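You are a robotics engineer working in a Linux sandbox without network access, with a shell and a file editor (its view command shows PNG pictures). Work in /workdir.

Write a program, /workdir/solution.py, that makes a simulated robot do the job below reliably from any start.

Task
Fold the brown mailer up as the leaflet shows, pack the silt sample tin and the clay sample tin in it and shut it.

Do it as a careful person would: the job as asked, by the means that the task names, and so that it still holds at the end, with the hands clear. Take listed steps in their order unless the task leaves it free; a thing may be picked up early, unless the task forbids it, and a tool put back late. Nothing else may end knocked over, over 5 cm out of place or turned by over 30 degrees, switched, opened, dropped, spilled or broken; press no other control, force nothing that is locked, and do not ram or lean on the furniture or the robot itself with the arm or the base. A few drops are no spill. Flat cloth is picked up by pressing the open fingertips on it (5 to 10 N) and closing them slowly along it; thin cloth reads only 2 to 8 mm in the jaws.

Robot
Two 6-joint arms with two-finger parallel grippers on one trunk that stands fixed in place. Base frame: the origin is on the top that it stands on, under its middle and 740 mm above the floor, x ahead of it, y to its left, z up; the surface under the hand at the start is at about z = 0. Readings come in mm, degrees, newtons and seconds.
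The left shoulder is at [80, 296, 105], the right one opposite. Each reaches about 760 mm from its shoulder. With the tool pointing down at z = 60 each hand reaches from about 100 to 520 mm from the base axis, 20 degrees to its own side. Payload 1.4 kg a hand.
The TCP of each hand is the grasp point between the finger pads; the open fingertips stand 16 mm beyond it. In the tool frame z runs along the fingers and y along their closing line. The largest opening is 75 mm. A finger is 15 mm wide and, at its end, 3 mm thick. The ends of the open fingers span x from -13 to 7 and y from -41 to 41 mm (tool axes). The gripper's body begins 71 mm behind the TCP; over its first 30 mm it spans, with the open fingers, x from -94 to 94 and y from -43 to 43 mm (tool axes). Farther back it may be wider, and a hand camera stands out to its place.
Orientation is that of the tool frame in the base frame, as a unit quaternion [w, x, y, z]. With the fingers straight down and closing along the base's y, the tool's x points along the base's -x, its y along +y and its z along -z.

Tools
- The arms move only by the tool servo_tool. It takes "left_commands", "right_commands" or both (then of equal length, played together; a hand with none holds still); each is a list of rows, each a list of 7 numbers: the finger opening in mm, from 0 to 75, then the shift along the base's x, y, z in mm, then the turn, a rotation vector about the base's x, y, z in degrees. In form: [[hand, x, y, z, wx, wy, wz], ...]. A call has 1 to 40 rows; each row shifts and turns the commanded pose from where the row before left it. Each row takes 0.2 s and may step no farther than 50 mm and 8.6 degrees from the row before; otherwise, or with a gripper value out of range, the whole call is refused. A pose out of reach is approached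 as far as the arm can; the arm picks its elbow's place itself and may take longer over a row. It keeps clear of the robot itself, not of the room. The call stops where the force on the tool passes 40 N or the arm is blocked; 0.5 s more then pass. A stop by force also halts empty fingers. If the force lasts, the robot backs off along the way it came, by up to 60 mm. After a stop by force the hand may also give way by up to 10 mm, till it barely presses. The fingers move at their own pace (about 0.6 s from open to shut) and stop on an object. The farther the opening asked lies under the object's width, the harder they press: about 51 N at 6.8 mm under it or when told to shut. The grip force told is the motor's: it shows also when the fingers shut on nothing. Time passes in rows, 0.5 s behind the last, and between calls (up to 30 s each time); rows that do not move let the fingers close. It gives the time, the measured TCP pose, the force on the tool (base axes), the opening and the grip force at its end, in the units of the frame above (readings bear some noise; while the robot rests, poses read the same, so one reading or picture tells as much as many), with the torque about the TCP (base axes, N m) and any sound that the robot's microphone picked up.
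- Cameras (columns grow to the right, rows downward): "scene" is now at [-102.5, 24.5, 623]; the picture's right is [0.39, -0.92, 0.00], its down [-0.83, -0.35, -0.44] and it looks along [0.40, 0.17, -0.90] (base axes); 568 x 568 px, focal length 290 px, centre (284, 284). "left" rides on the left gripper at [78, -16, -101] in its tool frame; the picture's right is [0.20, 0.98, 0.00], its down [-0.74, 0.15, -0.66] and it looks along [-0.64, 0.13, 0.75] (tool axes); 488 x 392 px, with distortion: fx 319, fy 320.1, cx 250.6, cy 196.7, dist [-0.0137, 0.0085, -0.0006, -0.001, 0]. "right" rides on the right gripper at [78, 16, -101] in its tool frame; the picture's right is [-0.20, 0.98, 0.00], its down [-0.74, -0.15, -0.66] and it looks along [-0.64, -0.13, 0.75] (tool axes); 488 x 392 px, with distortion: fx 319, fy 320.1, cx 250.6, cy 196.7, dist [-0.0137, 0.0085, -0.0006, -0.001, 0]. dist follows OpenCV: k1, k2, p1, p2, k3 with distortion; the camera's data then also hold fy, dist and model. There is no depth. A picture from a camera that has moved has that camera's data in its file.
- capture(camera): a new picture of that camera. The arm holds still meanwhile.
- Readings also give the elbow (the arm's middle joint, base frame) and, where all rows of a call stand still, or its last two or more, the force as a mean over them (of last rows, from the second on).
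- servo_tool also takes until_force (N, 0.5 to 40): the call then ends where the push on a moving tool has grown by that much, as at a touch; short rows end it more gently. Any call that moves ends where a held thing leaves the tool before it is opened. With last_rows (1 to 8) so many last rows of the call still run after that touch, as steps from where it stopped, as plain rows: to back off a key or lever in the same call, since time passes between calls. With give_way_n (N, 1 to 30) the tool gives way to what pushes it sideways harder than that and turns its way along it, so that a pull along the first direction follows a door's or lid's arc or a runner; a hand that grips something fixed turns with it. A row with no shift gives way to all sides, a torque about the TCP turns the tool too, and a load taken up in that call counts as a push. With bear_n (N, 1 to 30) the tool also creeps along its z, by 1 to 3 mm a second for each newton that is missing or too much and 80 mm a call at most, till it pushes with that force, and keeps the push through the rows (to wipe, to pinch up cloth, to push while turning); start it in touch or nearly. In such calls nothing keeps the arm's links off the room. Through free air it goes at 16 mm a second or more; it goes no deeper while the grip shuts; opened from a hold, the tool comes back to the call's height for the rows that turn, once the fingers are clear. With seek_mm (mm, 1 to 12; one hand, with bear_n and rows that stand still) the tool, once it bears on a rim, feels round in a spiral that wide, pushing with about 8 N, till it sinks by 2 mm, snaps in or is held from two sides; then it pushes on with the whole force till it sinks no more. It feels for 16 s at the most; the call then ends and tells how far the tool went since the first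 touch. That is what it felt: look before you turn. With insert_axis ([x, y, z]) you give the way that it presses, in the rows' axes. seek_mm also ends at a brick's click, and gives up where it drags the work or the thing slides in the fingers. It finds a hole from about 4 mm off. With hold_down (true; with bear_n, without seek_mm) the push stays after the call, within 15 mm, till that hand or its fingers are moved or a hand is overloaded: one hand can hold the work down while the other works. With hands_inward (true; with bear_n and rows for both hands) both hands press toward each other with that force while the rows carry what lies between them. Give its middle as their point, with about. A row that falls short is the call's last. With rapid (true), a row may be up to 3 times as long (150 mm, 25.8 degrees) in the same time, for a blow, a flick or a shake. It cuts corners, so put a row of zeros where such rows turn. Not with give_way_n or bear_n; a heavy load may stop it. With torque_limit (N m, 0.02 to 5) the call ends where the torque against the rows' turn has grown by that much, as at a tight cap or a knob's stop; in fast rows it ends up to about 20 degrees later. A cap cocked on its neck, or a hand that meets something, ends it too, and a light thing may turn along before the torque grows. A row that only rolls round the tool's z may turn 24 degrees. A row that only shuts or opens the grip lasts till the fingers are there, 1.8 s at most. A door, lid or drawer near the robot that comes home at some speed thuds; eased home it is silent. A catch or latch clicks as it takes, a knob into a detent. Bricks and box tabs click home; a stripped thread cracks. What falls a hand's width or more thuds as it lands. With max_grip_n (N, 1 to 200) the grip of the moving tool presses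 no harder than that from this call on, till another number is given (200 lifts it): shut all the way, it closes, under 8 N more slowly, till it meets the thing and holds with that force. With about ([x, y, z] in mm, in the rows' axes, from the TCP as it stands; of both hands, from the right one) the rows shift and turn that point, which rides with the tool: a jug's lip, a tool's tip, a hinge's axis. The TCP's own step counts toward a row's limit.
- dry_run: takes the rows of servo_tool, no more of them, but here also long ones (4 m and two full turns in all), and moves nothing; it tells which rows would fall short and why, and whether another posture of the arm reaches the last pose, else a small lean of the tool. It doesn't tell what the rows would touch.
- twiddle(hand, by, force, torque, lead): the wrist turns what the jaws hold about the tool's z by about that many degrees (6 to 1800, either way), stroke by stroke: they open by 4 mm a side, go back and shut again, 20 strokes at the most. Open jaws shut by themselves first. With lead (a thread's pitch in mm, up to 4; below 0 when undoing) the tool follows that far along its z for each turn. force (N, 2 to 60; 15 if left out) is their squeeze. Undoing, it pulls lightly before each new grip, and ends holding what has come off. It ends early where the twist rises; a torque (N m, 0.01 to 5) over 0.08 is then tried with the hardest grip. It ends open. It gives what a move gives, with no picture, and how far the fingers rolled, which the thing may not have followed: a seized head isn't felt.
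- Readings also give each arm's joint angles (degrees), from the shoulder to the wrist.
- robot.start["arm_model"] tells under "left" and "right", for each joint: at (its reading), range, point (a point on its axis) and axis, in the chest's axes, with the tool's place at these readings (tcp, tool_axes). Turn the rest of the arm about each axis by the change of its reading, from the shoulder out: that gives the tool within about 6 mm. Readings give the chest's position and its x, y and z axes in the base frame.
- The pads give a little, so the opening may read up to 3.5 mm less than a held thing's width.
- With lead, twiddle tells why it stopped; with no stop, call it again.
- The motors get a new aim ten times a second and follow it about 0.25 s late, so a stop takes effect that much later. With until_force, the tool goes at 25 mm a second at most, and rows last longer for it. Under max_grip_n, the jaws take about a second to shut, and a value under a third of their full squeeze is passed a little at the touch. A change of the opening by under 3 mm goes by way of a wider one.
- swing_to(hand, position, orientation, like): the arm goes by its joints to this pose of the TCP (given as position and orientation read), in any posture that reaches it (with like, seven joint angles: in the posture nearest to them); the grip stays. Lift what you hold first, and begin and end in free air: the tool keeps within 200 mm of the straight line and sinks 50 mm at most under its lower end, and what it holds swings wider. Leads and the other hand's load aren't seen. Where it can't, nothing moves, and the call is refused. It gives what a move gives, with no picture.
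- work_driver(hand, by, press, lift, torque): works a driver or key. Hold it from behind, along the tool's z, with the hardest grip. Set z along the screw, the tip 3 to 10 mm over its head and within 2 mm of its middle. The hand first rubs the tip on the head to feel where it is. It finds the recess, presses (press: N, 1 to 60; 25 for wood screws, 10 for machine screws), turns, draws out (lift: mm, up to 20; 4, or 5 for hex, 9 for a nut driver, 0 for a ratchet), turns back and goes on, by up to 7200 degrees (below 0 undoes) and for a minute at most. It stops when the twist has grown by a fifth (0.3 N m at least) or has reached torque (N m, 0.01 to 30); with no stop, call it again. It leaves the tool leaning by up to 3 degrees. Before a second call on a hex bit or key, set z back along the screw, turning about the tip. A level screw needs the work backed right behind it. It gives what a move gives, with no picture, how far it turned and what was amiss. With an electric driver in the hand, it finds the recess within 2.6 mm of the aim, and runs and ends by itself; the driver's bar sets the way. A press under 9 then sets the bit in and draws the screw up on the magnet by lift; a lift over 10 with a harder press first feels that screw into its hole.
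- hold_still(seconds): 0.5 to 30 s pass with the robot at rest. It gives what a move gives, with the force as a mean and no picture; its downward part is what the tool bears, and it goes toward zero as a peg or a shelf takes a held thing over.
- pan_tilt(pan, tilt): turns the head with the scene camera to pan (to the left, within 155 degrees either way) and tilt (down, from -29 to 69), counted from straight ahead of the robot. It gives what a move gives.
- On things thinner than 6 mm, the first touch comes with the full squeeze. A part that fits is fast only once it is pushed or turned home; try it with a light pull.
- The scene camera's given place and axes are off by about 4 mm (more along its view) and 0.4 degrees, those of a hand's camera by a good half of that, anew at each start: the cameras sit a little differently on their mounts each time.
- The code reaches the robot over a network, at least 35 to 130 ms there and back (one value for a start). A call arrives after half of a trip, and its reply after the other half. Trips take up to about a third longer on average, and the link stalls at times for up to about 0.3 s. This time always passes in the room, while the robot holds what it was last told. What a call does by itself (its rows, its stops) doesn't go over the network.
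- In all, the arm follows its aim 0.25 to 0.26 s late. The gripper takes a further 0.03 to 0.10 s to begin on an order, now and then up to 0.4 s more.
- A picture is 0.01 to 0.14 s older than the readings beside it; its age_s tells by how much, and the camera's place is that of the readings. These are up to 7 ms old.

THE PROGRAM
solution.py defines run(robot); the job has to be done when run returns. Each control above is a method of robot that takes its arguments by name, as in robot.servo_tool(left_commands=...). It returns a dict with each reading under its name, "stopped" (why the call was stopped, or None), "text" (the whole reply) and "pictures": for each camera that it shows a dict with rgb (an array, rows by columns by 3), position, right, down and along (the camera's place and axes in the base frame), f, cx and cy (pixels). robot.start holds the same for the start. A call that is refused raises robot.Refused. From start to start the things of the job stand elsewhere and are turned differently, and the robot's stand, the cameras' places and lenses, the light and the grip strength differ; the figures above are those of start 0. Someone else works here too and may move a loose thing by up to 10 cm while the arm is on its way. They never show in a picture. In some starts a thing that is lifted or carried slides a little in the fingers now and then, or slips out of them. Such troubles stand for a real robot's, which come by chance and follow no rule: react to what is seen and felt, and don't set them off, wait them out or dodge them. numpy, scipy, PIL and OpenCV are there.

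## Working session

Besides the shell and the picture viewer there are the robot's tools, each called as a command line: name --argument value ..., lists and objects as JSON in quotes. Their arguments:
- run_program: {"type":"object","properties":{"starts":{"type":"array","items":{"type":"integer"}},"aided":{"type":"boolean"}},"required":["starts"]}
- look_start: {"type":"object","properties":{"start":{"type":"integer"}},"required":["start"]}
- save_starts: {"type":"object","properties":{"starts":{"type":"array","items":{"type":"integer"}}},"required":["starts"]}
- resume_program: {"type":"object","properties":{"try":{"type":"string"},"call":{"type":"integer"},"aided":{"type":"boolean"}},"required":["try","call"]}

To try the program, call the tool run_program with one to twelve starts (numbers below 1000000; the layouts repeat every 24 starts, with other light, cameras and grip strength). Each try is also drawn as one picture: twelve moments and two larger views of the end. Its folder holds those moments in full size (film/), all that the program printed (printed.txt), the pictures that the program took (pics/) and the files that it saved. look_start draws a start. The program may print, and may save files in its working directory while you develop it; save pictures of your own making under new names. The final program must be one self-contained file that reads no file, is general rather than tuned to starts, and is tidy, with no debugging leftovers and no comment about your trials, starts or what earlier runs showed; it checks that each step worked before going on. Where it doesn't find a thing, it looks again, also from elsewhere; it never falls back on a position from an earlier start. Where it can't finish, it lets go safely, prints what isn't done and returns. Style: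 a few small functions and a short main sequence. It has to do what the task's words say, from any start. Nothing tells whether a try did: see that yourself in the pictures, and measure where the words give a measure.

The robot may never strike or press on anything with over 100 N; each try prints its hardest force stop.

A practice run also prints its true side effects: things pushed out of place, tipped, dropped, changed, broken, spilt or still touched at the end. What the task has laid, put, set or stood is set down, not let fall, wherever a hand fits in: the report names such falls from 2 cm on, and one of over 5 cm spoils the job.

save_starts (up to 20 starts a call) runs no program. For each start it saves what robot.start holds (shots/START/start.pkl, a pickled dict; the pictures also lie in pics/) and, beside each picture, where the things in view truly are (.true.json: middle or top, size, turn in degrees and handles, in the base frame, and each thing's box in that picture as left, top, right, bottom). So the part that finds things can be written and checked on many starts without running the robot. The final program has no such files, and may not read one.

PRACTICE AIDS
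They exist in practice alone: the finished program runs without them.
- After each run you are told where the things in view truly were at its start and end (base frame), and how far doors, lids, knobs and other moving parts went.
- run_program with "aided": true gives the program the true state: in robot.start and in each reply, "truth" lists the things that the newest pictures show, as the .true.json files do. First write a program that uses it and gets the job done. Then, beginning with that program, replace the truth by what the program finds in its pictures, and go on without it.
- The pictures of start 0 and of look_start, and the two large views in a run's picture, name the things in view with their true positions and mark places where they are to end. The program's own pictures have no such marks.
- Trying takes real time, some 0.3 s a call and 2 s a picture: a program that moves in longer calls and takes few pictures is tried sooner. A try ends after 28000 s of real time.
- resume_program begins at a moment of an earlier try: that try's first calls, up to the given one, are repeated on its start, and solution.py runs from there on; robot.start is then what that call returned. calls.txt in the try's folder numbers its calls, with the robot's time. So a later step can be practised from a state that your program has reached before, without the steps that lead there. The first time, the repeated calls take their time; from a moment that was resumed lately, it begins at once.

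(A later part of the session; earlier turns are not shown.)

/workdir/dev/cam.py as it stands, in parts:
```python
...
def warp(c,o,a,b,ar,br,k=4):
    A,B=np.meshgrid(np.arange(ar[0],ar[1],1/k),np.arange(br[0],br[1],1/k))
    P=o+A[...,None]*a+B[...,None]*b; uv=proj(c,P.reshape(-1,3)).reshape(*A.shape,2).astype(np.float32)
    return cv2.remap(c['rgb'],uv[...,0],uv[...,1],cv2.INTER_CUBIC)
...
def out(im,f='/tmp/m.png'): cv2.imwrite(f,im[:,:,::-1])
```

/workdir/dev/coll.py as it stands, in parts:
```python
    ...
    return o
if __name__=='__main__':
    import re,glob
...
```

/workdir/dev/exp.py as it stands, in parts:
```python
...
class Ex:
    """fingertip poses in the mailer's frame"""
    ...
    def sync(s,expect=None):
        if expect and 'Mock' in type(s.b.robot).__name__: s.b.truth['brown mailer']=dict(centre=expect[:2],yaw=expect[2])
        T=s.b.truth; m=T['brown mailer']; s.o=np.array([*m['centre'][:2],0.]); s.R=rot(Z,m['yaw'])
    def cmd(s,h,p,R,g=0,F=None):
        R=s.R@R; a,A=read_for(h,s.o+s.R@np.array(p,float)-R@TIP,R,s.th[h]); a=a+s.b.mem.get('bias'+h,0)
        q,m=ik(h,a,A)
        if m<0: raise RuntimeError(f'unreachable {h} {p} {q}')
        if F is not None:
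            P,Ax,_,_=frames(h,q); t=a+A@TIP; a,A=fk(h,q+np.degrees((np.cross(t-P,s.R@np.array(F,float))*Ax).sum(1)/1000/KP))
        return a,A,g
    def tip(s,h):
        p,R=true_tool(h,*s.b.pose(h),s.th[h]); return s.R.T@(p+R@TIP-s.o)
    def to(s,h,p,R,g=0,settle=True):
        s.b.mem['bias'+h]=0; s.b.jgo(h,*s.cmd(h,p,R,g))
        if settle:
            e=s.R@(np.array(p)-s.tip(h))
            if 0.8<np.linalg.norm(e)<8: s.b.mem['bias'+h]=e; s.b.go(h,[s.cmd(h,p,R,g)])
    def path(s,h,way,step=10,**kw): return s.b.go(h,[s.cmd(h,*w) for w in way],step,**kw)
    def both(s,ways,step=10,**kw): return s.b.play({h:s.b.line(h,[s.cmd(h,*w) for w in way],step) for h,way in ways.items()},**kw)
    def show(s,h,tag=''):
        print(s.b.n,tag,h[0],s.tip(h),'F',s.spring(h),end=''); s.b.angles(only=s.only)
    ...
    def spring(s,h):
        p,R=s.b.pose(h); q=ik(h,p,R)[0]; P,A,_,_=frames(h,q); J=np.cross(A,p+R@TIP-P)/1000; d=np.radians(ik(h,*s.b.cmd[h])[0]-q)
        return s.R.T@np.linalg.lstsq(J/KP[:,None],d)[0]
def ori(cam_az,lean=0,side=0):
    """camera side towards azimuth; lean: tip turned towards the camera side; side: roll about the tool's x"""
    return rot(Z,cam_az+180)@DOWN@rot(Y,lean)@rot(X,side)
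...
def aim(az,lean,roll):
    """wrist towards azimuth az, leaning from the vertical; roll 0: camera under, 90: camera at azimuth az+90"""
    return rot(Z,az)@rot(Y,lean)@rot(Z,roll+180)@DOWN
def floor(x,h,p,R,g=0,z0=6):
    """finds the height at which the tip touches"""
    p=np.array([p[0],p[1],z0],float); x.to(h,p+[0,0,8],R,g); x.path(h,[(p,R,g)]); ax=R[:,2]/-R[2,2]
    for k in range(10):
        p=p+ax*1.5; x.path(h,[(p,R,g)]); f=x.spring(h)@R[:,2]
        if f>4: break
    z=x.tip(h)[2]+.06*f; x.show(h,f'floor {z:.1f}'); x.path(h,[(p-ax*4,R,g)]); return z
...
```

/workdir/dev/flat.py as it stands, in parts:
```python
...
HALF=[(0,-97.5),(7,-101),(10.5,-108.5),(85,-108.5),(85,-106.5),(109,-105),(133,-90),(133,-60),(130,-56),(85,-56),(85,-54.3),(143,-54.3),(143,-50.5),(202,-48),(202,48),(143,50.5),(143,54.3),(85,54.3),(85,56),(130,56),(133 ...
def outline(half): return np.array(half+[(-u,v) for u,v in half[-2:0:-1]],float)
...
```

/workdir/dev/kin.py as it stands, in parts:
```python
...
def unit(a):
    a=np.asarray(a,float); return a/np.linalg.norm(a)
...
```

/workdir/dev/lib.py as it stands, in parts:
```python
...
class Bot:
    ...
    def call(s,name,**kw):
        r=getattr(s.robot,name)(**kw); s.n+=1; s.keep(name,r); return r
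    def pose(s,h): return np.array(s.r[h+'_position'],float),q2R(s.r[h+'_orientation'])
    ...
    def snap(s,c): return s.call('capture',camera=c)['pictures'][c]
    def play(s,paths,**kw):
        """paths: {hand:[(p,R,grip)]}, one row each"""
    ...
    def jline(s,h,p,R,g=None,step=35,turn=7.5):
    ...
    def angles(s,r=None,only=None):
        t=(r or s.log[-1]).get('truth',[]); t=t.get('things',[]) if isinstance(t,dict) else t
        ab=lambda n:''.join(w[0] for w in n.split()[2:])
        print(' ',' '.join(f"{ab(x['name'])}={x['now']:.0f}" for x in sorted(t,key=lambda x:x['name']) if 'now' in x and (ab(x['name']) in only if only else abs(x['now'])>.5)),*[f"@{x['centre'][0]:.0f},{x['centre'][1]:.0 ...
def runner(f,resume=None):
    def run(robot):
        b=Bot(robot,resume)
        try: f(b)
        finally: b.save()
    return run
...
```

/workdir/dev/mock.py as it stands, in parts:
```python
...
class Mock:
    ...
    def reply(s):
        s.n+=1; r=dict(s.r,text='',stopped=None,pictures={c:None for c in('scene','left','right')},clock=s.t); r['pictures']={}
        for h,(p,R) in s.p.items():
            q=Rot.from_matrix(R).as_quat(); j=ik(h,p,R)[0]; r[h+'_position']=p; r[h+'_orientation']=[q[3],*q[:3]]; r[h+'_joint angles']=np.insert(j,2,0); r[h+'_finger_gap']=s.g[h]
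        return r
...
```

resume_program --try "022_start18" --call 49 --aided true

```text
start 18: the program ran to its end; ended at 218 s after 24 calls; force stops 0; side effects: mailer is still touched; picture: runs/023_start18/film.png
truly, at the start (base frame, mm): brown mailer middle [149.0, 2.0, 2.0], turned -61.0 degrees; silt sample tin middle [273.0, 283.0, 12.0], turned -64.0 degrees; brown mailer inside top [152.0, 4.0, 3.0], turned -61.0 degrees; clay sample tin middle [274.0, -199.0, 12.0], turned -17.0 degrees; brown mailer tuck flap middle [357.0, 117.0, 2.0], turned to -0.0 degrees (shut 90.0, open 0.0); brown mailer left lid wing middle [244.0, 165.0, 2.0], turned to 0.0 degrees (shut 90.0, open 0.0); brown mailer right inner wall middle [234.0, -153.0, 2.0], turned to 0.0 degrees (shut 90.0, open 0.0); brown mailer lid middle [290.0, 80.0, 2.0], turned to -0.0 degrees (shut 90.0, open 0.0); brown mailer right wall top middle [220.0, -126.0, 2.0], turned to 0.0 degrees (shut 90.0, open 0.0); mailer leaflet middle [522.0, 22.0, 133.0], turned -93.0 degrees; brown mailer right back ear middle [271.0, -54.0, 2.0], turned to 0.0 degrees (shut 90.0, open 0.0); brown mailer right outer wall middle [205.0, -99.0, 2.0], turned to -0.0 degrees (shut 90.0, open 0.0); brown mailer left back ear middle [167.0, 136.0, 2.0], turned to 0.0 degrees (shut 90.0, open 0.0); brown mailer right lid wing middle [338.0, -5.0, 2.0], turned to 0.0 degrees (shut 90.0, open 0.0); brown mailer back wall middle [220.0, 42.0, 2.0], turned to -0.0 degrees (shut 90.0, open 0.0); brown mailer right front ear middle [131.0, -131.0, 2.0], turned to -0.0 degrees (shut 90.0, open 0.0)
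truly, at the end (base frame, mm): brown mailer middle [132.0, 92.0, 2.0], turned -76.0 degrees; silt sample tin middle [273.0, 283.0, 12.0], turned -64.0 degrees; brown mailer inside top [136.0, 93.0, 3.0], turned -76.0 degrees; clay sample tin middle [274.0, -199.0, 12.0], turned -17.0 degrees; brown mailer right outer wall middle [153.0, 3.0, 29.0], turned to 83.9 degrees (shut 90.0, open 0.0); brown mailer right wall top middle [154.0, 1.0, 60.0], turned to 15.7 degrees (shut 90.0, open 0.0); brown mailer left outer wall middle [104.0, 204.0, 2.0], turned to 0.9 degrees (shut 90.0, open 0.0); brown mailer back wall middle [211.0, 111.0, 2.0], turned to 0.0 degrees (shut 90.0, open 0.0); brown mailer right inner wall middle [152.0, 6.0, 90.0], turned to 0.9 degrees (shut 90.0, open 0.0); brown mailer front wall middle [53.0, 73.0, 2.0], turned to 0.0 degrees (shut 90.0, open 0.0); brown mailer right back ear middle [235.0, 5.0, 2.0], turned to 1.0 degrees (shut 90.0, open 0.0); brown mailer left back ear middle [184.0, 216.0, 2.0], turned to 0.7 degrees (shut 90.0, open 0.0); brown mailer right front ear middle [79.0, -33.0, 2.0], turned to 0.3 degrees (shut 90.0, open 0.0); brown mailer left wall top middle [97.0, 234.0, 2.0], turned to -0.0 degrees (shut 90.0, open 0.0); brown mailer left front ear middle [28.0, 178.0, 2.0], turned to 0.6 degrees (shut 90.0, open 0.0); brown mailer left inner wall middle [90.0, 264.0, 3.0], turned to -0.1 degrees (shut 90.0, open 0.0)
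truly, parts that move: brown mailer tuck flap turns from 90 (shut) to 0 (open) degrees: -0 at the start, -0 to -0 on the way, -0 at the end; brown mailer left lid wing turns from 90 (shut) to 0 (open) degrees: 0 at the start, 0 to 0 on the way, 0 at the end; brown mailer right inner wall turns from 90 (shut) to 0 (open) degrees: 0 at the start, 0 to 14.2 on the way, 0.9 at the end; brown mailer lid turns from 90 (shut) to 0 (open) degrees: -0 at the start, -0 to 0.1 on the way, -0 at the end; brown mailer right wall top turns from 90 (shut) to 0 (open) degrees: 0 at the start, 0 to 36.4 on the way, 15.7 at the end; brown mailer right back ear turns from 90 (shut) to 0 (open) degrees: 0 at the start, 0 to 1.1 on the way, 1 at the end; brown mailer right outer wall turns from 90 (shut) to 0 (open) degrees: -0 at the start, -0 to 142.2 on the way, 83.9 at the end; brown mailer left back ear turns from 90 (shut) to 0 (open) degrees: 0 at the start, 0 to 0.8 on the way, 0.7 at the end
50  l [-57.8   3.9   0. ] F [ 2.  -0.7 -5. ]  riw=1 row=36 rwt=16 @140,69,2 -75 t0
52  r [131.7   0.2  25.5] F [7.2 0.7 3.2]  riw=1 row=36 rwt=16 @140,69,2 -75 t0
53 bent r [92.3 -1.  44.8] F [6.3 1.2 5. ]  riw=1 row=89 rwt=16 @140,69,2 -75 t0
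  riw=1 row=42 rwt=16 @140,68,2 -75 t0
55 bent r [92.3 -1.  46.3] F [2.7 1.4 3.1]  riw=1 row=89 rwt=16 @140,68,2 -75 t0
  riw=1 row=45 rwt=16 @140,68,2 -75 t0
57 bent r [92.9 -1.7 45.4] F [3.2 0.4 1.9]  riw=1 row=88 rwt=16 @140,68,2 -75 t0
58 held r [92.4 -1.3 46.1] F [2.4 1.2 2.5]  riw=1 row=89 rwt=16 @140,68,2 -75 t0
  riw=1 row=51 rwt=16 @140,68,2 -75 t0
  riw=1 row=51 rwt=16 @140,68,2 -75 t0
61 bent r [70.2 -1.6 42.7] F [-2.1  0.7  0.3]  riw=1 row=118 rwt=16 @140,68,2 -75 t0
  riw=1 row=58 rwt=16 @140,68,2 -75 t0
63 bent r [50.6 -1.4 32.7] F [-5.  -0.1 -5.9]  riw=1 row=141 rwt=16 @139,71,2 -75 t0
  riw=1 row=72 rwt=16 @138,72,2 -75 t0
65 bent r [36.3 -2.9 28.5] F [-10.4  -0.7 -18.1]  riw=1 row=142 rwt=16 @134,86,2 -76 t0
  lbe=1 lfe=1 low=1 rbe=1 riw=1 row=77 rwt=16 @133,87,2 -76 t0
68 bent r [40.4 -1.6 22.7] F [ -8.9  -0.7 -13.3]  riw=1 row=142 rwt=16 @132,90,2 -76 t0
69 held r [38.8 -1.5 23.3] F [ -6.4  -0.4 -11.5]  riw=1 row=141 rwt=16 @132,92,2 -76 t0
  lbe=1 lfe=1 low=1 rbe=1 riw=1 row=84 rwt=16 @132,92,2 -76 t0
  lbe=1 lfe=1 low=1 rbe=1 riw=1 row=84 rwt=16 @132,92,2 -76 t0
```

```bash
cd /workdir; cat > dev/topmap.py <<'E'
from flat import *
def top(st,k=.36):
    s=pickle.load(open(f'/workdir/shots/{st}/start.pkl','rb')); c=s['pictures']['scene']; T=json.load(open(f'/workdir/shots/{st}/pics/000_scene.true.json'))['things']
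    im=warp(c,np.zeros(3),-Y,-X,(-700,700),(-750,400),k); px=lambda p:(int((-p[1]+700)*k),int((-p[0]+750)*k))
    for t in T:
        if t['name']=='mailer leaflet':
            R=rot(Z,t['yaw']); P=[np.array(t['centre'])+R@[a*210,b*96.5,0] for a,b in((1,1),(1,-1),(-1,-1),(-1,1))]; cv2.polylines(im,[np.array([px(p) for p in P])],True,(255,0,255),1)
        if 'tin' in t['name']: cv2.circle(im,px(t['centre']),int(24*k),(255,0,0),1)
        if t['name']=='brown mailer':
            R=rot(Z,t['yaw']); cv2.polylines(im,[np.array([px(np.array(t['centre'])+R@[*p,0]) for p in outline(HALF)])],True,(0,255,0),1)
    for p in((0,0),(60,300),(60,-300)): cv2.circle(im,px(p),int(45*k),(0,255,255),1)
    for xx in range(0,700,100): cv2.circle(im,px((xx,0)),1,(255,255,0),-1)
    cv2.putText(im,str(st),(5,20),0,.7,(255,255,0),2); return im
if __name__=='__main__':
    L=[top(int(a)) for a in sys.argv[1:]]; L+=[L[0]*0]*(-len(L)%3); out(np.vstack([np.hstack(L[i:i+3]) for i in range(0,len(L),3)]))
E
cd dev; python3 topmap.py 5 21 22 1 3 4 0 2 6
```

```text
(no output)
```

View /tmp/m.png

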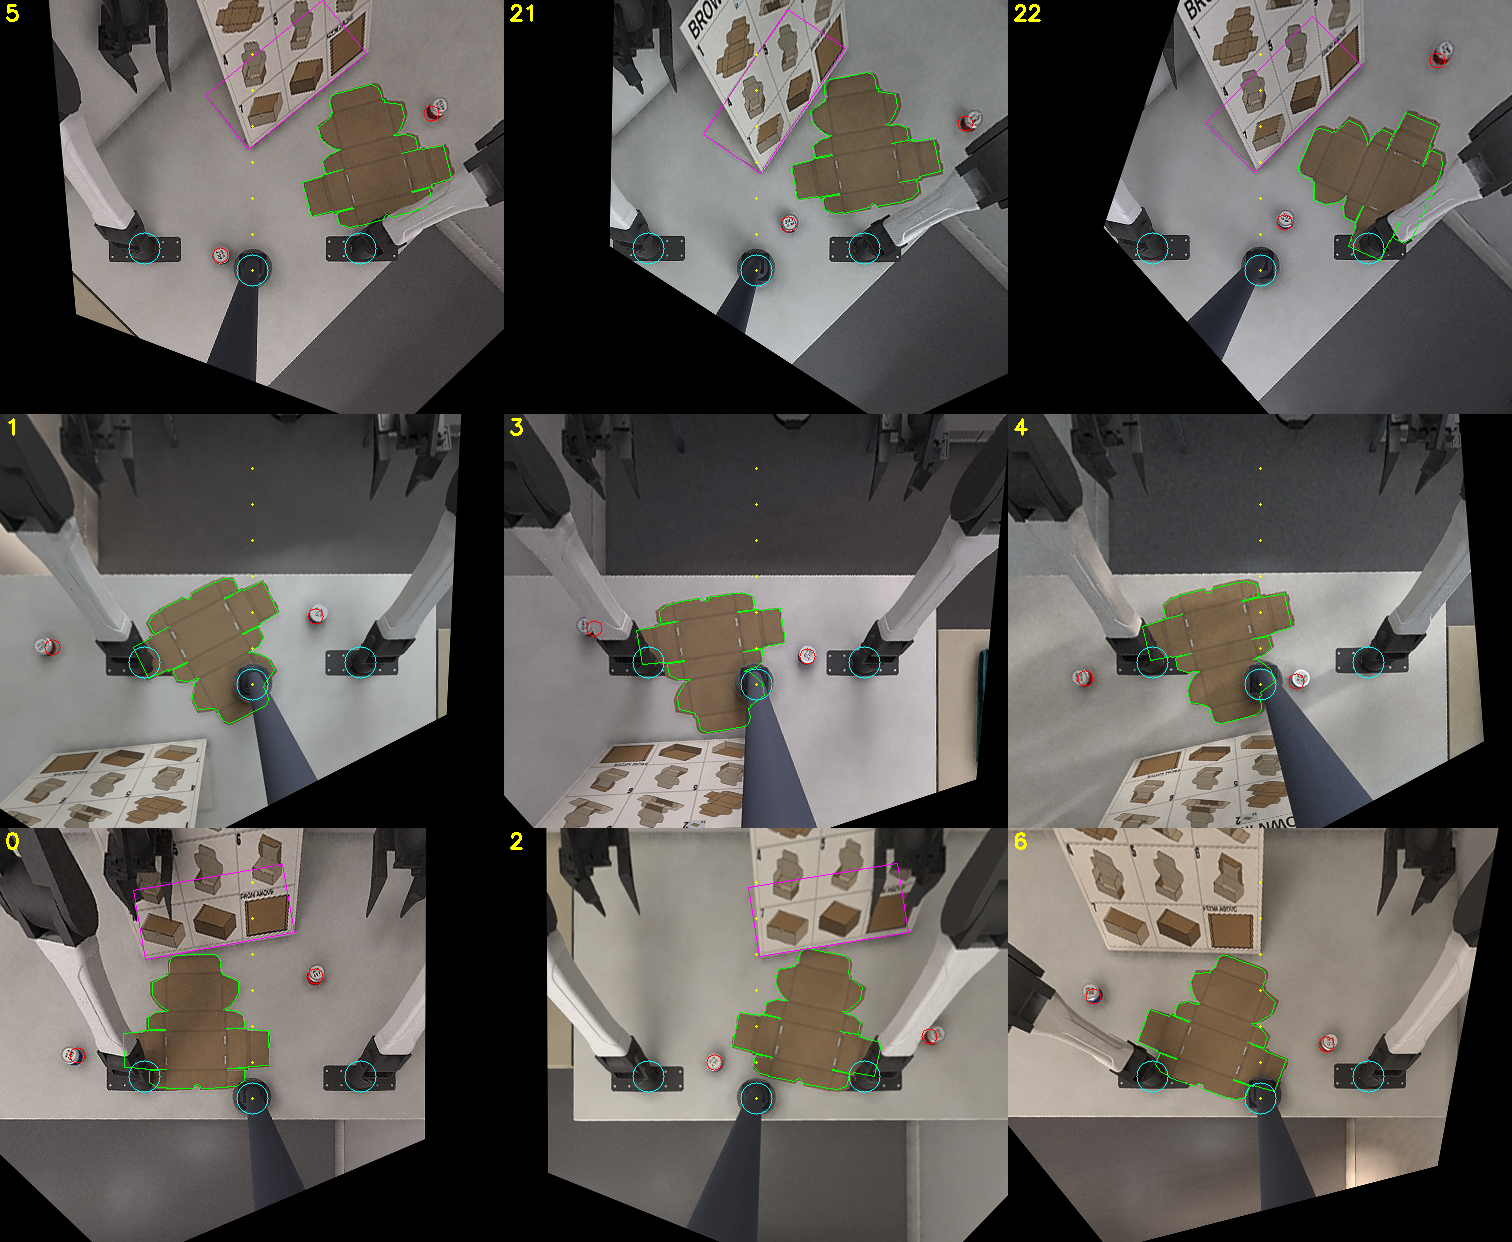

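```bash
cd /workdir; cat >> dev/exp.py <<'E'
def pin(x,h,p,R,N=14,z=3,via=35):
    p=np.array([p[0],p[1],z],float); ax=R[:,2]
    x.to(h,p+[0,0,via],R); x.path(h,[(p+[0,0,5],R)]); d=0
    for k in range(4):
        x.path(h,[(p+ax*d,R,0,ax*N*.5)],4); f=x.spring(h)@ax
        if f>N-2 or 'Mock' in str(x.b.robot): break
        d+=min(4,(N-f)/2.2)
    x.show(h,'pin')
def chain(o,t,ov):
    """point on the outer face of the inner wall"""
    d=lambda a:np.array([np.cos(np.radians(a)),0,np.sin(np.radians(a))])
    return np.array([88.3,0,1.5])+55*d(o)+7*d(o+t/2)+(52-ov)*d(o+t)+1.5*d(o+t-90)
E
cat > solution.py <<'E'
import sys; sys.path.insert(0,'/workdir/dev')
from exp import *
def main(b):
    x=Ex(b); x.only=['riw','rwt','row']
    h='right'; R=aim(0,12,-90); x.to(h,[212,0,40],R)
    pin(x,'left',[-45,0],aim(170,30,-60))
    R=aim(0,5,-90); z=floor(x,h,[208,0],R); x.path(h,[([208,0,z-1],R)]); x.path(h,[([204,0,z-.5],R,0,[-6,0,0])],4); x.show(h)
    for o,t,ov,l,g,f in ((2,3,0,5,0,6),(5,10,0,5,0,6),(12,25,0,10,0,5),(15,45,4,20,0,3),(18,70,10,20,0,1),(25,95,12,15,0,0),(50,105,12,10,0,0),(70,105,12,5,0,0),(80,105,12,0,60,0),(90,120,12,0,52,0),(90,140,12,0,38,0),(90,160,12,0,24,0),(90,172,12,0,15,0),(90,180,12,0,0,0)):
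        R=aim(0,l,-90); c=chain(o,t,ov); d=unit(c-[88,0,1.5]); T=rot(Y,l)
        off=np.interp(o+t,[150,230],[2.5,-1.5])+max(g,10*(t>170))/2
        x.path(h,[(c+[0,0,z]+T@X*off,R,g,-f*d)],5); x.show(h,f'{o} {t} gap {b.r["right_finger_gap"]}')
        if t>20 and 'Mock' not in str(b.robot) and b.truth['right outer wall']['now']<1.5: return
        if t in (95,140,180): b.snap('left')
    p,R=b.pose(h); b.go(h,[(p,R,30),(p,R,30),(p+[0,0,70],R,30)]); b.angles(); b.call('hold_still',seconds=5); b.angles(); b.snap('left')
run=runner(main,('012_start18',14))
E
python3 dev/mock.py 012_start18 14 2>&1 | tail -8
```

```text
 
mock time 41 calls 53
```

resume_program --try "012_start18" --call 14 --aided true

```text
start 18: the program ran to its end; ended at 54 s after 26 calls; force stops 0; side effects: mailer is still touched; picture: runs/024_start18/film.png
truly, at the start (base frame, mm): brown mailer middle [149.0, 2.0, 2.0], turned -61.0 degrees; silt sample tin middle [273.0, 283.0, 12.0], turned -64.0 degrees; brown mailer inside top [152.0, 4.0, 3.0], turned -61.0 degrees; clay sample tin middle [274.0, -199.0, 12.0], turned -17.0 degrees; brown mailer tuck flap middle [357.0, 117.0, 2.0], turned to -0.0 degrees (shut 90.0, open 0.0); brown mailer left lid wing middle [244.0, 165.0, 2.0], turned to 0.0 degrees (shut 90.0, open 0.0); brown mailer right inner wall middle [234.0, -153.0, 2.0], turned to 0.0 degrees (shut 90.0, open 0.0); brown mailer lid middle [290.0, 80.0, 2.0], turned to -0.0 degrees (shut 90.0, open 0.0); brown mailer right wall top middle [220.0, -126.0, 2.0], turned to 0.0 degrees (shut 90.0, open 0.0); mailer leaflet middle [522.0, 22.0, 133.0], turned -93.0 degrees; brown mailer right back ear middle [271.0, -54.0, 2.0], turned to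 0.0 degrees (shut 90.0, open 0.0); brown mailer right outer wall middle [205.0, -99.0, 2.0], turned to -0.0 degrees (shut 90.0, open 0.0); brown mailer left back ear middle [167.0, 136.0, 2.0], turned to 0.0 degrees (shut 90.0, open 0.0); brown mailer right lid wing middle [338.0, -5.0, 2.0], turned to 0.0 degrees (shut 90.0, open 0.0); brown mailer back wall middle [220.0, 42.0, 2.0], turned to -0.0 degrees (shut 90.0, open 0.0); brown mailer right front ear middle [131.0, -131.0, 2.0], turned to -0.0 degrees (shut 90.0, open 0.0)
truly, at the end (base frame, mm): brown mailer middle [141.0, 73.0, 2.0], turned -75.0 degrees; silt sample tin middle [273.0, 283.0, 12.0], turned -64.0 degrees; brown mailer inside top [144.0, 74.0, 3.0], turned -75.0 degrees; clay sample tin middle [274.0, -199.0, 12.0], turned -17.0 degrees; brown mailer left outer wall middle [110.0, 185.0, 2.0], turned to 0.0 degrees (shut 90.0, open 0.0); brown mailer right outer wall middle [171.0, -39.0, 2.0], turned to 0.2 degrees (shut 90.0, open 0.0); brown mailer front wall middle [62.0, 52.0, 2.0], turned to 0.2 degrees (shut 90.0, open 0.0); brown mailer right inner wall middle [184.0, -90.0, 25.0], turned to -0.4 degrees (shut 90.0, open 0.0); brown mailer right wall top middle [179.0, -68.0, 4.0], turned to 43.1 degrees (shut 90.0, open 0.0); brown mailer left front ear middle [35.0, 157.0, 2.0], turned to 0.0 degrees (shut 90.0, open 0.0); brown mailer left wall top middle [102.0, 215.0, 2.0], turned to 0.0 degrees (shut 90.0, open 0.0); brown mailer back wall middle [219.0, 94.0, 2.0], turned to 0.0 degrees (shut 90.0, open 0.0); brown mailer left back ear middle [190.0, 198.0, 2.0], turned to 0.1 degrees (shut 90.0, open 0.0); brown mailer right back ear middle [246.0, -11.0, 2.0], turned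 to 0.1 degrees (shut 90.0, open 0.0); brown mailer right front ear middle [91.0, -53.0, 2.0], turned to 0.1 degrees (shut 90.0, open 0.0); brown mailer left inner wall middle [94.0, 244.0, 2.0], turned to -0.0 degrees (shut 90.0, open 0.0)
truly, parts that move: brown mailer tuck flap turns from 90 (shut) to 0 (open) degrees: -0 at the start, -0 to 0.2 on the way, 0.2 at the end; brown mailer left lid wing turns from 90 (shut) to 0 (open) degrees: 0 at the start, 0 to 0.1 on the way, 0.1 at the end; brown mailer right inner wall turns from 90 (shut) to 0 (open) degrees: 0 at the start, -0.4 to 14.5 on the way, -0.4 at the end; brown mailer lid turns from 90 (shut) to 0 (open) degrees: -0 at the start, -0 to -0 on the way, -0 at the end; brown mailer right wall top turns from 90 (shut) to 0 (open) degrees: 0 at the start, 0 to 84.3 on the way, 43.1 at the end; brown mailer right back ear turns from 90 (shut) to 0 (open) degrees: 0 at the start, 0 to 0.1 on the way, 0.1 at the end; brown mailer right outer wall turns from 90 (shut) to 0 (open) degrees: -0 at the start, -0 to 13.8 on the way, 0.2 at the end; brown mailer left back ear turns from 90 (shut) to 0 (open) degrees: 0 at the start, 0 to 0.1 on the way, 0.1 at the end
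21 pin l [-42.3  -2.6   1.4] F [  5.6   1.6 -11.6]  riw=0 row=0 rwt=1 @141,70,2 -75 t0
29 floor 2.5 r [207.1   0.    2. ] F [-0.5 -1.  -8.6]  riw=0 row=0 rwt=1 @141,69,2 -75 t0
32  r [202.5   0.7   2.8] F [-5.1  0.5  1. ]  riw=0 row=0 rwt=1 @140,70,2 -75 t0
33 2 3 gap 0.0 r [201.5   1.9   8.5] F [-4.1  1.   6.4]  riw=1 row=2 rwt=2 @141,71,2 -75 t0
34 5 10 gap 0.0 r [199.    2.6  21.7] F [-3.8  0.6  4.3]  riw=4 row=6 rwt=4 @141,72,2 -75 t0
35 12 25 gap 0.0 r [191.5   2.8  46.9] F [-2.3  0.8  7.1]  riw=9 row=14 rwt=10 @141,72,2 -75 t0
36 15 45 gap 0.0 r [180.8   1.8  59.1] F [-3.   0.6  6.5]  riw=14 row=14 rwt=21 @141,73,2 -75 t0
37 18 70 gap 0.0 r [155.6   1.4  65.1] F [-1.4 -0.2  4.2]  riw=14 row=6 rwt=60 @141,73,2 -75 t0
38 25 95 gap 0.0 r [127.4   0.4  66.6] F [0.5 0.2 4.6]  riw=11 row=12 rwt=84 @141,73,2 -75 t0
40 50 105 gap 0.0 r [88.1  0.2 71. ] F [0.8 0.1 1.9]  riw=-0 row=0 rwt=43 @141,73,2 -75 t0
```

```bash
cd /workdir; cat >> dev/exp.py <<'E'
def mock(x): return 'Mock' in type(x.b.robot).__name__
def land(x,pts,z=0,deep=4.5,g=0):
    """pts {h:(uv,R)}: lowers the tips from 6 mm over the surface; returns the height at which each touches"""
    x.both({h:[([*p,z+6],R,g)] for h,(p,R) in pts.items()},15)
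    for h,(p,R) in pts.items(): x.b.mem['bias'+h]=x.b.mem['bias'+h]+x.R@(np.array([*p,z+6])-x.tip(h))*[.7,.7,0]
    for d in (deep,deep+3):
        x.both({h:[(np.array([*p,z])+R[:,2]*d,R,g)] for h,(p,R) in pts.items()},3)
        if all(x.spring(h)@R[:,2]>4.5 for h,(p,R) in pts.items()): break
    out={h:z if mock(x) else x.tip(h)[2]+.06*(x.spring(h)@R[:,2])*-R[2,2] for h,(p,R) in pts.items()}
    for h in pts: x.show(h,f'land {out[h]:.1f}')
    return out
def hover(x,pts,z=50):
    for h in pts: x.b.mem['bias'+h]=0
    x.b.play({h:x.b.jline(h,*x.cmd(h,[*p,z],R,0)) for h,(p,R) in pts.items()})
def drag(x,goal,pts,N=5):
    hover(x,pts); zs=land(x,pts,3); F=[0,0,-N]
    Rg=x.R.T@rot(Z,goal[2]); og=x.R.T@(np.array([*goal[:2],0])-x.o); S={h:x.tip(h) for h in pts}
    G={h:og+Rg@[*S[h][:2],zs[h]] for h in pts}; C=dict(G); a=rv(Rg)[2]
    x.both({h:[(og*t+rot(Z,a*t)@[*S[h][:2],zs[h]],pts[h][1],0,F) for t in np.linspace(0,1,6)] for h in pts},step=6)
    for k in range(2):
        for h in pts: x.show(h); e=G[h]-x.tip(h); e[2]=0; C[h]=C[h]+e*.9*(not mock(x))
        x.both({h:[(C[h],pts[h][1],0,F)] for h in pts},step=4)
    x.both({h:[(G[h],pts[h][1]),(G[h]+[0,0,4],pts[h][1]),(G[h]+[0,0,50],pts[h][1])] for h in pts}); x.b.snap('scene'); x.sync(goal); x.b.angles()
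def pin2(x,h,p,R,N=14,z=3):
    zz=land(x,{h:(p,R)},z)[h]; x.path(h,[([*p,zz],R,0,R[:,2]*N)]); x.show(h,'pin')
E
cat > solution.py <<'E'
import sys; sys.path.insert(0,'/workdir/dev')
from exp import *
def main(b):
    x=Ex(b); x.only=['bw','l','tf']
    b.call('pan_tilt',pan=0,tilt=64)
    drag(x,[135,-50,-90],{'left':((-125,10),ori(-120)),'right':((70,10),ori(-90))})
    R=aim(180,25,90); hover(x,{'left':((-125,-10),R)}); pin2(x,'left',(-125,-10),R,16)
    h='right'; U=-40; R=rot(Y,12)@aim(90,3,-90); hover(x,{h:((U,269),R)}); z=land(x,{h:((U,269),R)})[h]
    x.path(h,[([U,269,z-.5],R),([U,264,z-.5],R,0,[0,-5,0])],3); x.show(h)
    for t,l in ((3,12),(10,12),(20,15),(30,25),(40,35),(50,45),(60,50)):
        d=rot(X,t)@Y; R=rot(Y,l)@aim(90,3,-90); x.path(h,[(np.array([U,54,z])+210*d,R,0,-5*d)],6); x.show(h,t)
        if t>5 and not mock(x) and b.truth['back wall']['now']<2: return
    b.snap('left'); x.path(h,[(np.array([U,54,z])+210*rot(X,25)@Y,R),(np.array([U+30,54,z])+240*rot(X,20)@Y,R)],15); b.angles(); b.snap('scene')
run=runner(main)
E
python3 dev/mock.py 18 2>&1 | tail -12
```

```text
  MOCK call 2 {'both': (-26.1, 10)}
  MOCK call 6 {'both': (-17.6, 10)}
  MOCK call 7 {'both': (-10.6, 0)}
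  MOCK call 8 {'both': (-10.6, 0)}
  MOCK call 9 {'both': (-9.5, 0)} 
mock time 43 calls 30
```

```bash
cd /workdir; ls; ls dev; cat solution.py; cat dev/exp.py
```

```text
dev
pics
runs
shots
solution.py
start0
__pycache__
cal.py
cam.py
coll.pkl
coll.py
errfit.py
exp.py
flat.py
kin.py
lib.py
mock.py
mont.py
th18.pkl
topmap.py
import sys; sys.path.insert(0,'/workdir/dev')
from exp import *
def main(b):
    x=Ex(b); x.only=['bw','l','tf']
    b.call('pan_tilt',pan=0,tilt=64)
    drag(x,[135,-50,-90],{'left':((-125,10),ori(-120)),'right':((70,10),ori(-90))})
    R=aim(180,25,90); hover(x,{'left':((-125,-10),R)}); pin2(x,'left',(-125,-10),R,16)
    h='right'; U=-40; R=rot(Y,12)@aim(90,3,-90); hover(x,{h:((U,269),R)}); z=land(x,{h:((U,269),R)})[h]
    x.path(h,[([U,269,z-.5],R),([U,264,z-.5],R,0,[0,-5,0])],3); x.show(h)
    for t,l in ((3,12),(10,12),(20,15),(30,25),(40,35),(50,45),(60,50)):
        d=rot(X,t)@Y; R=rot(Y,l)@aim(90,3,-90); x.path(h,[(np.array([U,54,z])+210*d,R,0,-5*d)],6); x.show(h,t)
        if t>5 and not mock(x) and b.truth['back wall']['now']<2: return
    b.snap('left'); x.path(h,[(np.array([U,54,z])+210*rot(X,25)@Y,R),(np.array([U+30,54,z])+240*rot(X,20)@Y,R)],15); b.angles(); b.snap('scene')
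run=runner(main)
from cal import *
TIP=np.array([1.,0,14.2])
KP=np.array([250,330,330,17,17,9.])
class Ex:
    """fingertip poses in the mailer's frame"""
    def __init__(s,b,th='th18'):
        s.b=b; s.th=pickle.load(open(f'/workdir/dev/{th}.pkl','rb')); s.sync()
    def sync(s,expect=None):
        if expect and 'Mock' in type(s.b.robot).__name__: s.b.truth['brown mailer']=dict(centre=expect[:2],yaw=expect[2])
        T=s.b.truth; m=T['brown mailer']; s.o=np.array([*m['centre'][:2],0.]); s.R=rot(Z,m['yaw'])
    def cmd(s,h,p,R,g=0,F=None):
        R=s.R@R; a,A=read_for(h,s.o+s.R@np.array(p,float)-R@TIP,R,s.th[h]); a=a+s.b.mem.get('bias'+h,0)
        q,m=ik(h,a,A)
        if m<0: raise RuntimeError(f'unreachable {h} {p} {q}')
        if F is not None:
            P,Ax,_,_=frames(h,q); t=a+A@TIP; a,A=fk(h,q+np.degrees((np.cross(t-P,s.R@np.array(F,float))*Ax).sum(1)/1000/KP))
        return a,A,g
    def tip(s,h):
        p,R=true_tool(h,*s.b.pose(h),s.th[h]); return s.R.T@(p+R@TIP-s.o)
    def to(s,h,p,R,g=0,settle=True):
        s.b.mem['bias'+h]=0; s.b.jgo(h,*s.cmd(h,p,R,g))
        if settle:
            e=s.R@(np.array(p)-s.tip(h))
            if 0.8<np.linalg.norm(e)<8: s.b.mem['bias'+h]=e; s.b.go(h,[s.cmd(h,p,R,g)])
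    def path(s,h,way,step=10,**kw): return s.b.go(h,[s.cmd(h,*w) for w in way],step,**kw)
    def both(s,ways,step=10,**kw): return s.b.play({h:s.b.line(h,[s.cmd(h,*w) for w in way],step) for h,way in ways.items()},**kw)
    def show(s,h,tag=''):
        print(s.b.n,tag,h[0],s.tip(h),'F',s.spring(h),end=''); s.b.angles(only=s.only)
    only=None
    def spring(s,h):
        p,R=s.b.pose(h); q=ik(h,p,R)[0]; P,A,_,_=frames(h,q); J=np.cross(A,p+R@TIP-P)/1000; d=np.radians(ik(h,*s.b.cmd[h])[0]-q)
        return s.R.T@np.linalg.lstsq(J/KP[:,None],d)[0]
def ori(cam_az,lean=0,side=0):
    """camera side towards azimuth; lean: tip turned towards the camera side; side: roll about the tool's x"""
    return rot(Z,cam_az+180)@DOWN@rot(Y,lean)@rot(X,side)
def touch(x,h,p,R,g=0,F=4,z0=9):
    """lower in 1.5 mm steps until the force has grown by F"""
    p=np.array(p,float); p[2]=z0; x.to(h,p+[0,0,6],R,g); x.path(h,[(p,R,g)]); f0=x.b.force(h)[2]
    for k in range(14):
        p[2]-=1.5; x.path(h,[(p,R,g)]); f=x.b.force(h)[2]-f0
        if f>F-1.5: break
    x.show(h,'touch'); return p

def aim(az,lean,roll):
    """wrist towards azimuth az, leaning from the vertical; roll 0: camera under, 90: camera at azimuth az+90"""
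    return rot(Z,az)@rot(Y,lean)@rot(Z,roll+180)@DOWN
def floor(x,h,p,R,g=0,z0=6):
    """finds the height at which the tip touches"""
    p=np.array([p[0],p[1],z0],float); x.to(h,p+[0,0,8],R,g); x.path(h,[(p,R,g)]); ax=R[:,2]/-R[2,2]
    for k in range(10):
        p=p+ax*1.5; x.path(h,[(p,R,g)]); f=x.spring(h)@R[:,2]
        if f>4: break
    z=x.tip(h)[2]+.06*f; x.show(h,f'floor {z:.1f}'); x.path(h,[(p-ax*4,R,g)]); return z
def settle(x,h,p,R,g=0,n=3,tol=.5,F=None):
    for k in range(n):
        x.path(h,[(p,R,g,F)],3); e=np.array(p)-x.tip(h)
        if abs(e[2])<tol and np.linalg.norm(e)<2.5*tol: break
        x.b.mem['bias'+h]=x.b.mem['bias'+h]+x.R@e*.8
def pin(x,h,p,R,N=14,z=3,via=35):
    p=np.array([p[0],p[1],z],float); ax=R[:,2]
    x.to(h,p+[0,0,via],R); x.path(h,[(p+[0,0,5],R)]); d=0
    for k in range(4):
        x.path(h,[(p+ax*d,R,0,ax*N*.5)],4); f=x.spring(h)@ax
        if f>N-2 or 'Mock' in str(x.b.robot): break
        d+=min(4,(N-f)/2.2)
    x.show(h,'pin')
def chain(o,t,ov):
    """point on the outer face of the inner wall"""
    d=lambda a:np.array([np.cos(np.radians(a)),0,np.sin(np.radians(a))])
    return np.array([88.3,0,1.5])+55*d(o)+7*d(o+t/2)+(52-ov)*d(o+t)+1.5*d(o+t-90)
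def mock(x): return 'Mock' in type(x.b.robot).__name__
def land(x,pts,z=0,deep=4.5,g=0):
    """pts {h:(uv,R)}: lowers the tips from 6 mm over the surface; returns the height at which each touches"""
    x.both({h:[([*p,z+6],R,g)] for h,(p,R) in pts.items()},15)
    for h,(p,R) in pts.items(): x.b.mem['bias'+h]=x.b.mem['bias'+h]+x.R@(np.array([*p,z+6])-x.tip(h))*[.7,.7,0]
    for d in (deep,deep+3):
        x.both({h:[(np.array([*p,z])+R[:,2]*d,R,g)] for h,(p,R) in pts.items()},3)
        if all(x.spring(h)@R[:,2]>4.5 for h,(p,R) in pts.items()): break
    out={h:z if mock(x) else x.tip(h)[2]+.06*(x.spring(h)@R[:,2])*-R[2,2] for h,(p,R) in pts.items()}
    for h in pts: x.show(h,f'land {out[h]:.1f}')
    return out
def hover(x,pts,z=50):
    for h in pts: x.b.mem['bias'+h]=0
    x.b.play({h:x.b.jline(h,*x.cmd(h,[*p,z],R,0)) for h,(p,R) in pts.items()})
def drag(x,goal,pts,N=5):
    hover(x,pts); zs=land(x,pts,3); F=[0,0,-N]
    Rg=x.R.T@rot(Z,goal[2]); og=x.R.T@(np.array([*goal[:2],0])-x.o); S={h:x.tip(h) for h in pts}
    G={h:og+Rg@[*S[h][:2],zs[h]] for h in pts}; C=dict(G); a=rv(Rg)[2]
    x.both({h:[(og*t+rot(Z,a*t)@[*S[h][:2],zs[h]],pts[h][1],0,F) for t in np.linspace(0,1,6)] for h in pts},step=6)
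    for k in range(2):
        for h in pts: x.show(h); e=G[h]-x.tip(h); e[2]=0; C[h]=C[h]+e*.9*(not mock(x))
        x.both({h:[(C[h],pts[h][1],0,F)] for h in pts},step=4)
    x.both({h:[(G[h],pts[h][1]),(G[h]+[0,0,4],pts[h][1]),(G[h]+[0,0,50],pts[h][1])] for h in pts}); x.b.snap('scene'); x.sync(goal); x.b.angles()
def pin2(x,h,p,R,N=14,z=3):
    zz=land(x,{h:(p,R)},z)[h]; x.path(h,[([*p,zz],R,0,R[:,2]*N)]); x.show(h,'pin')
```

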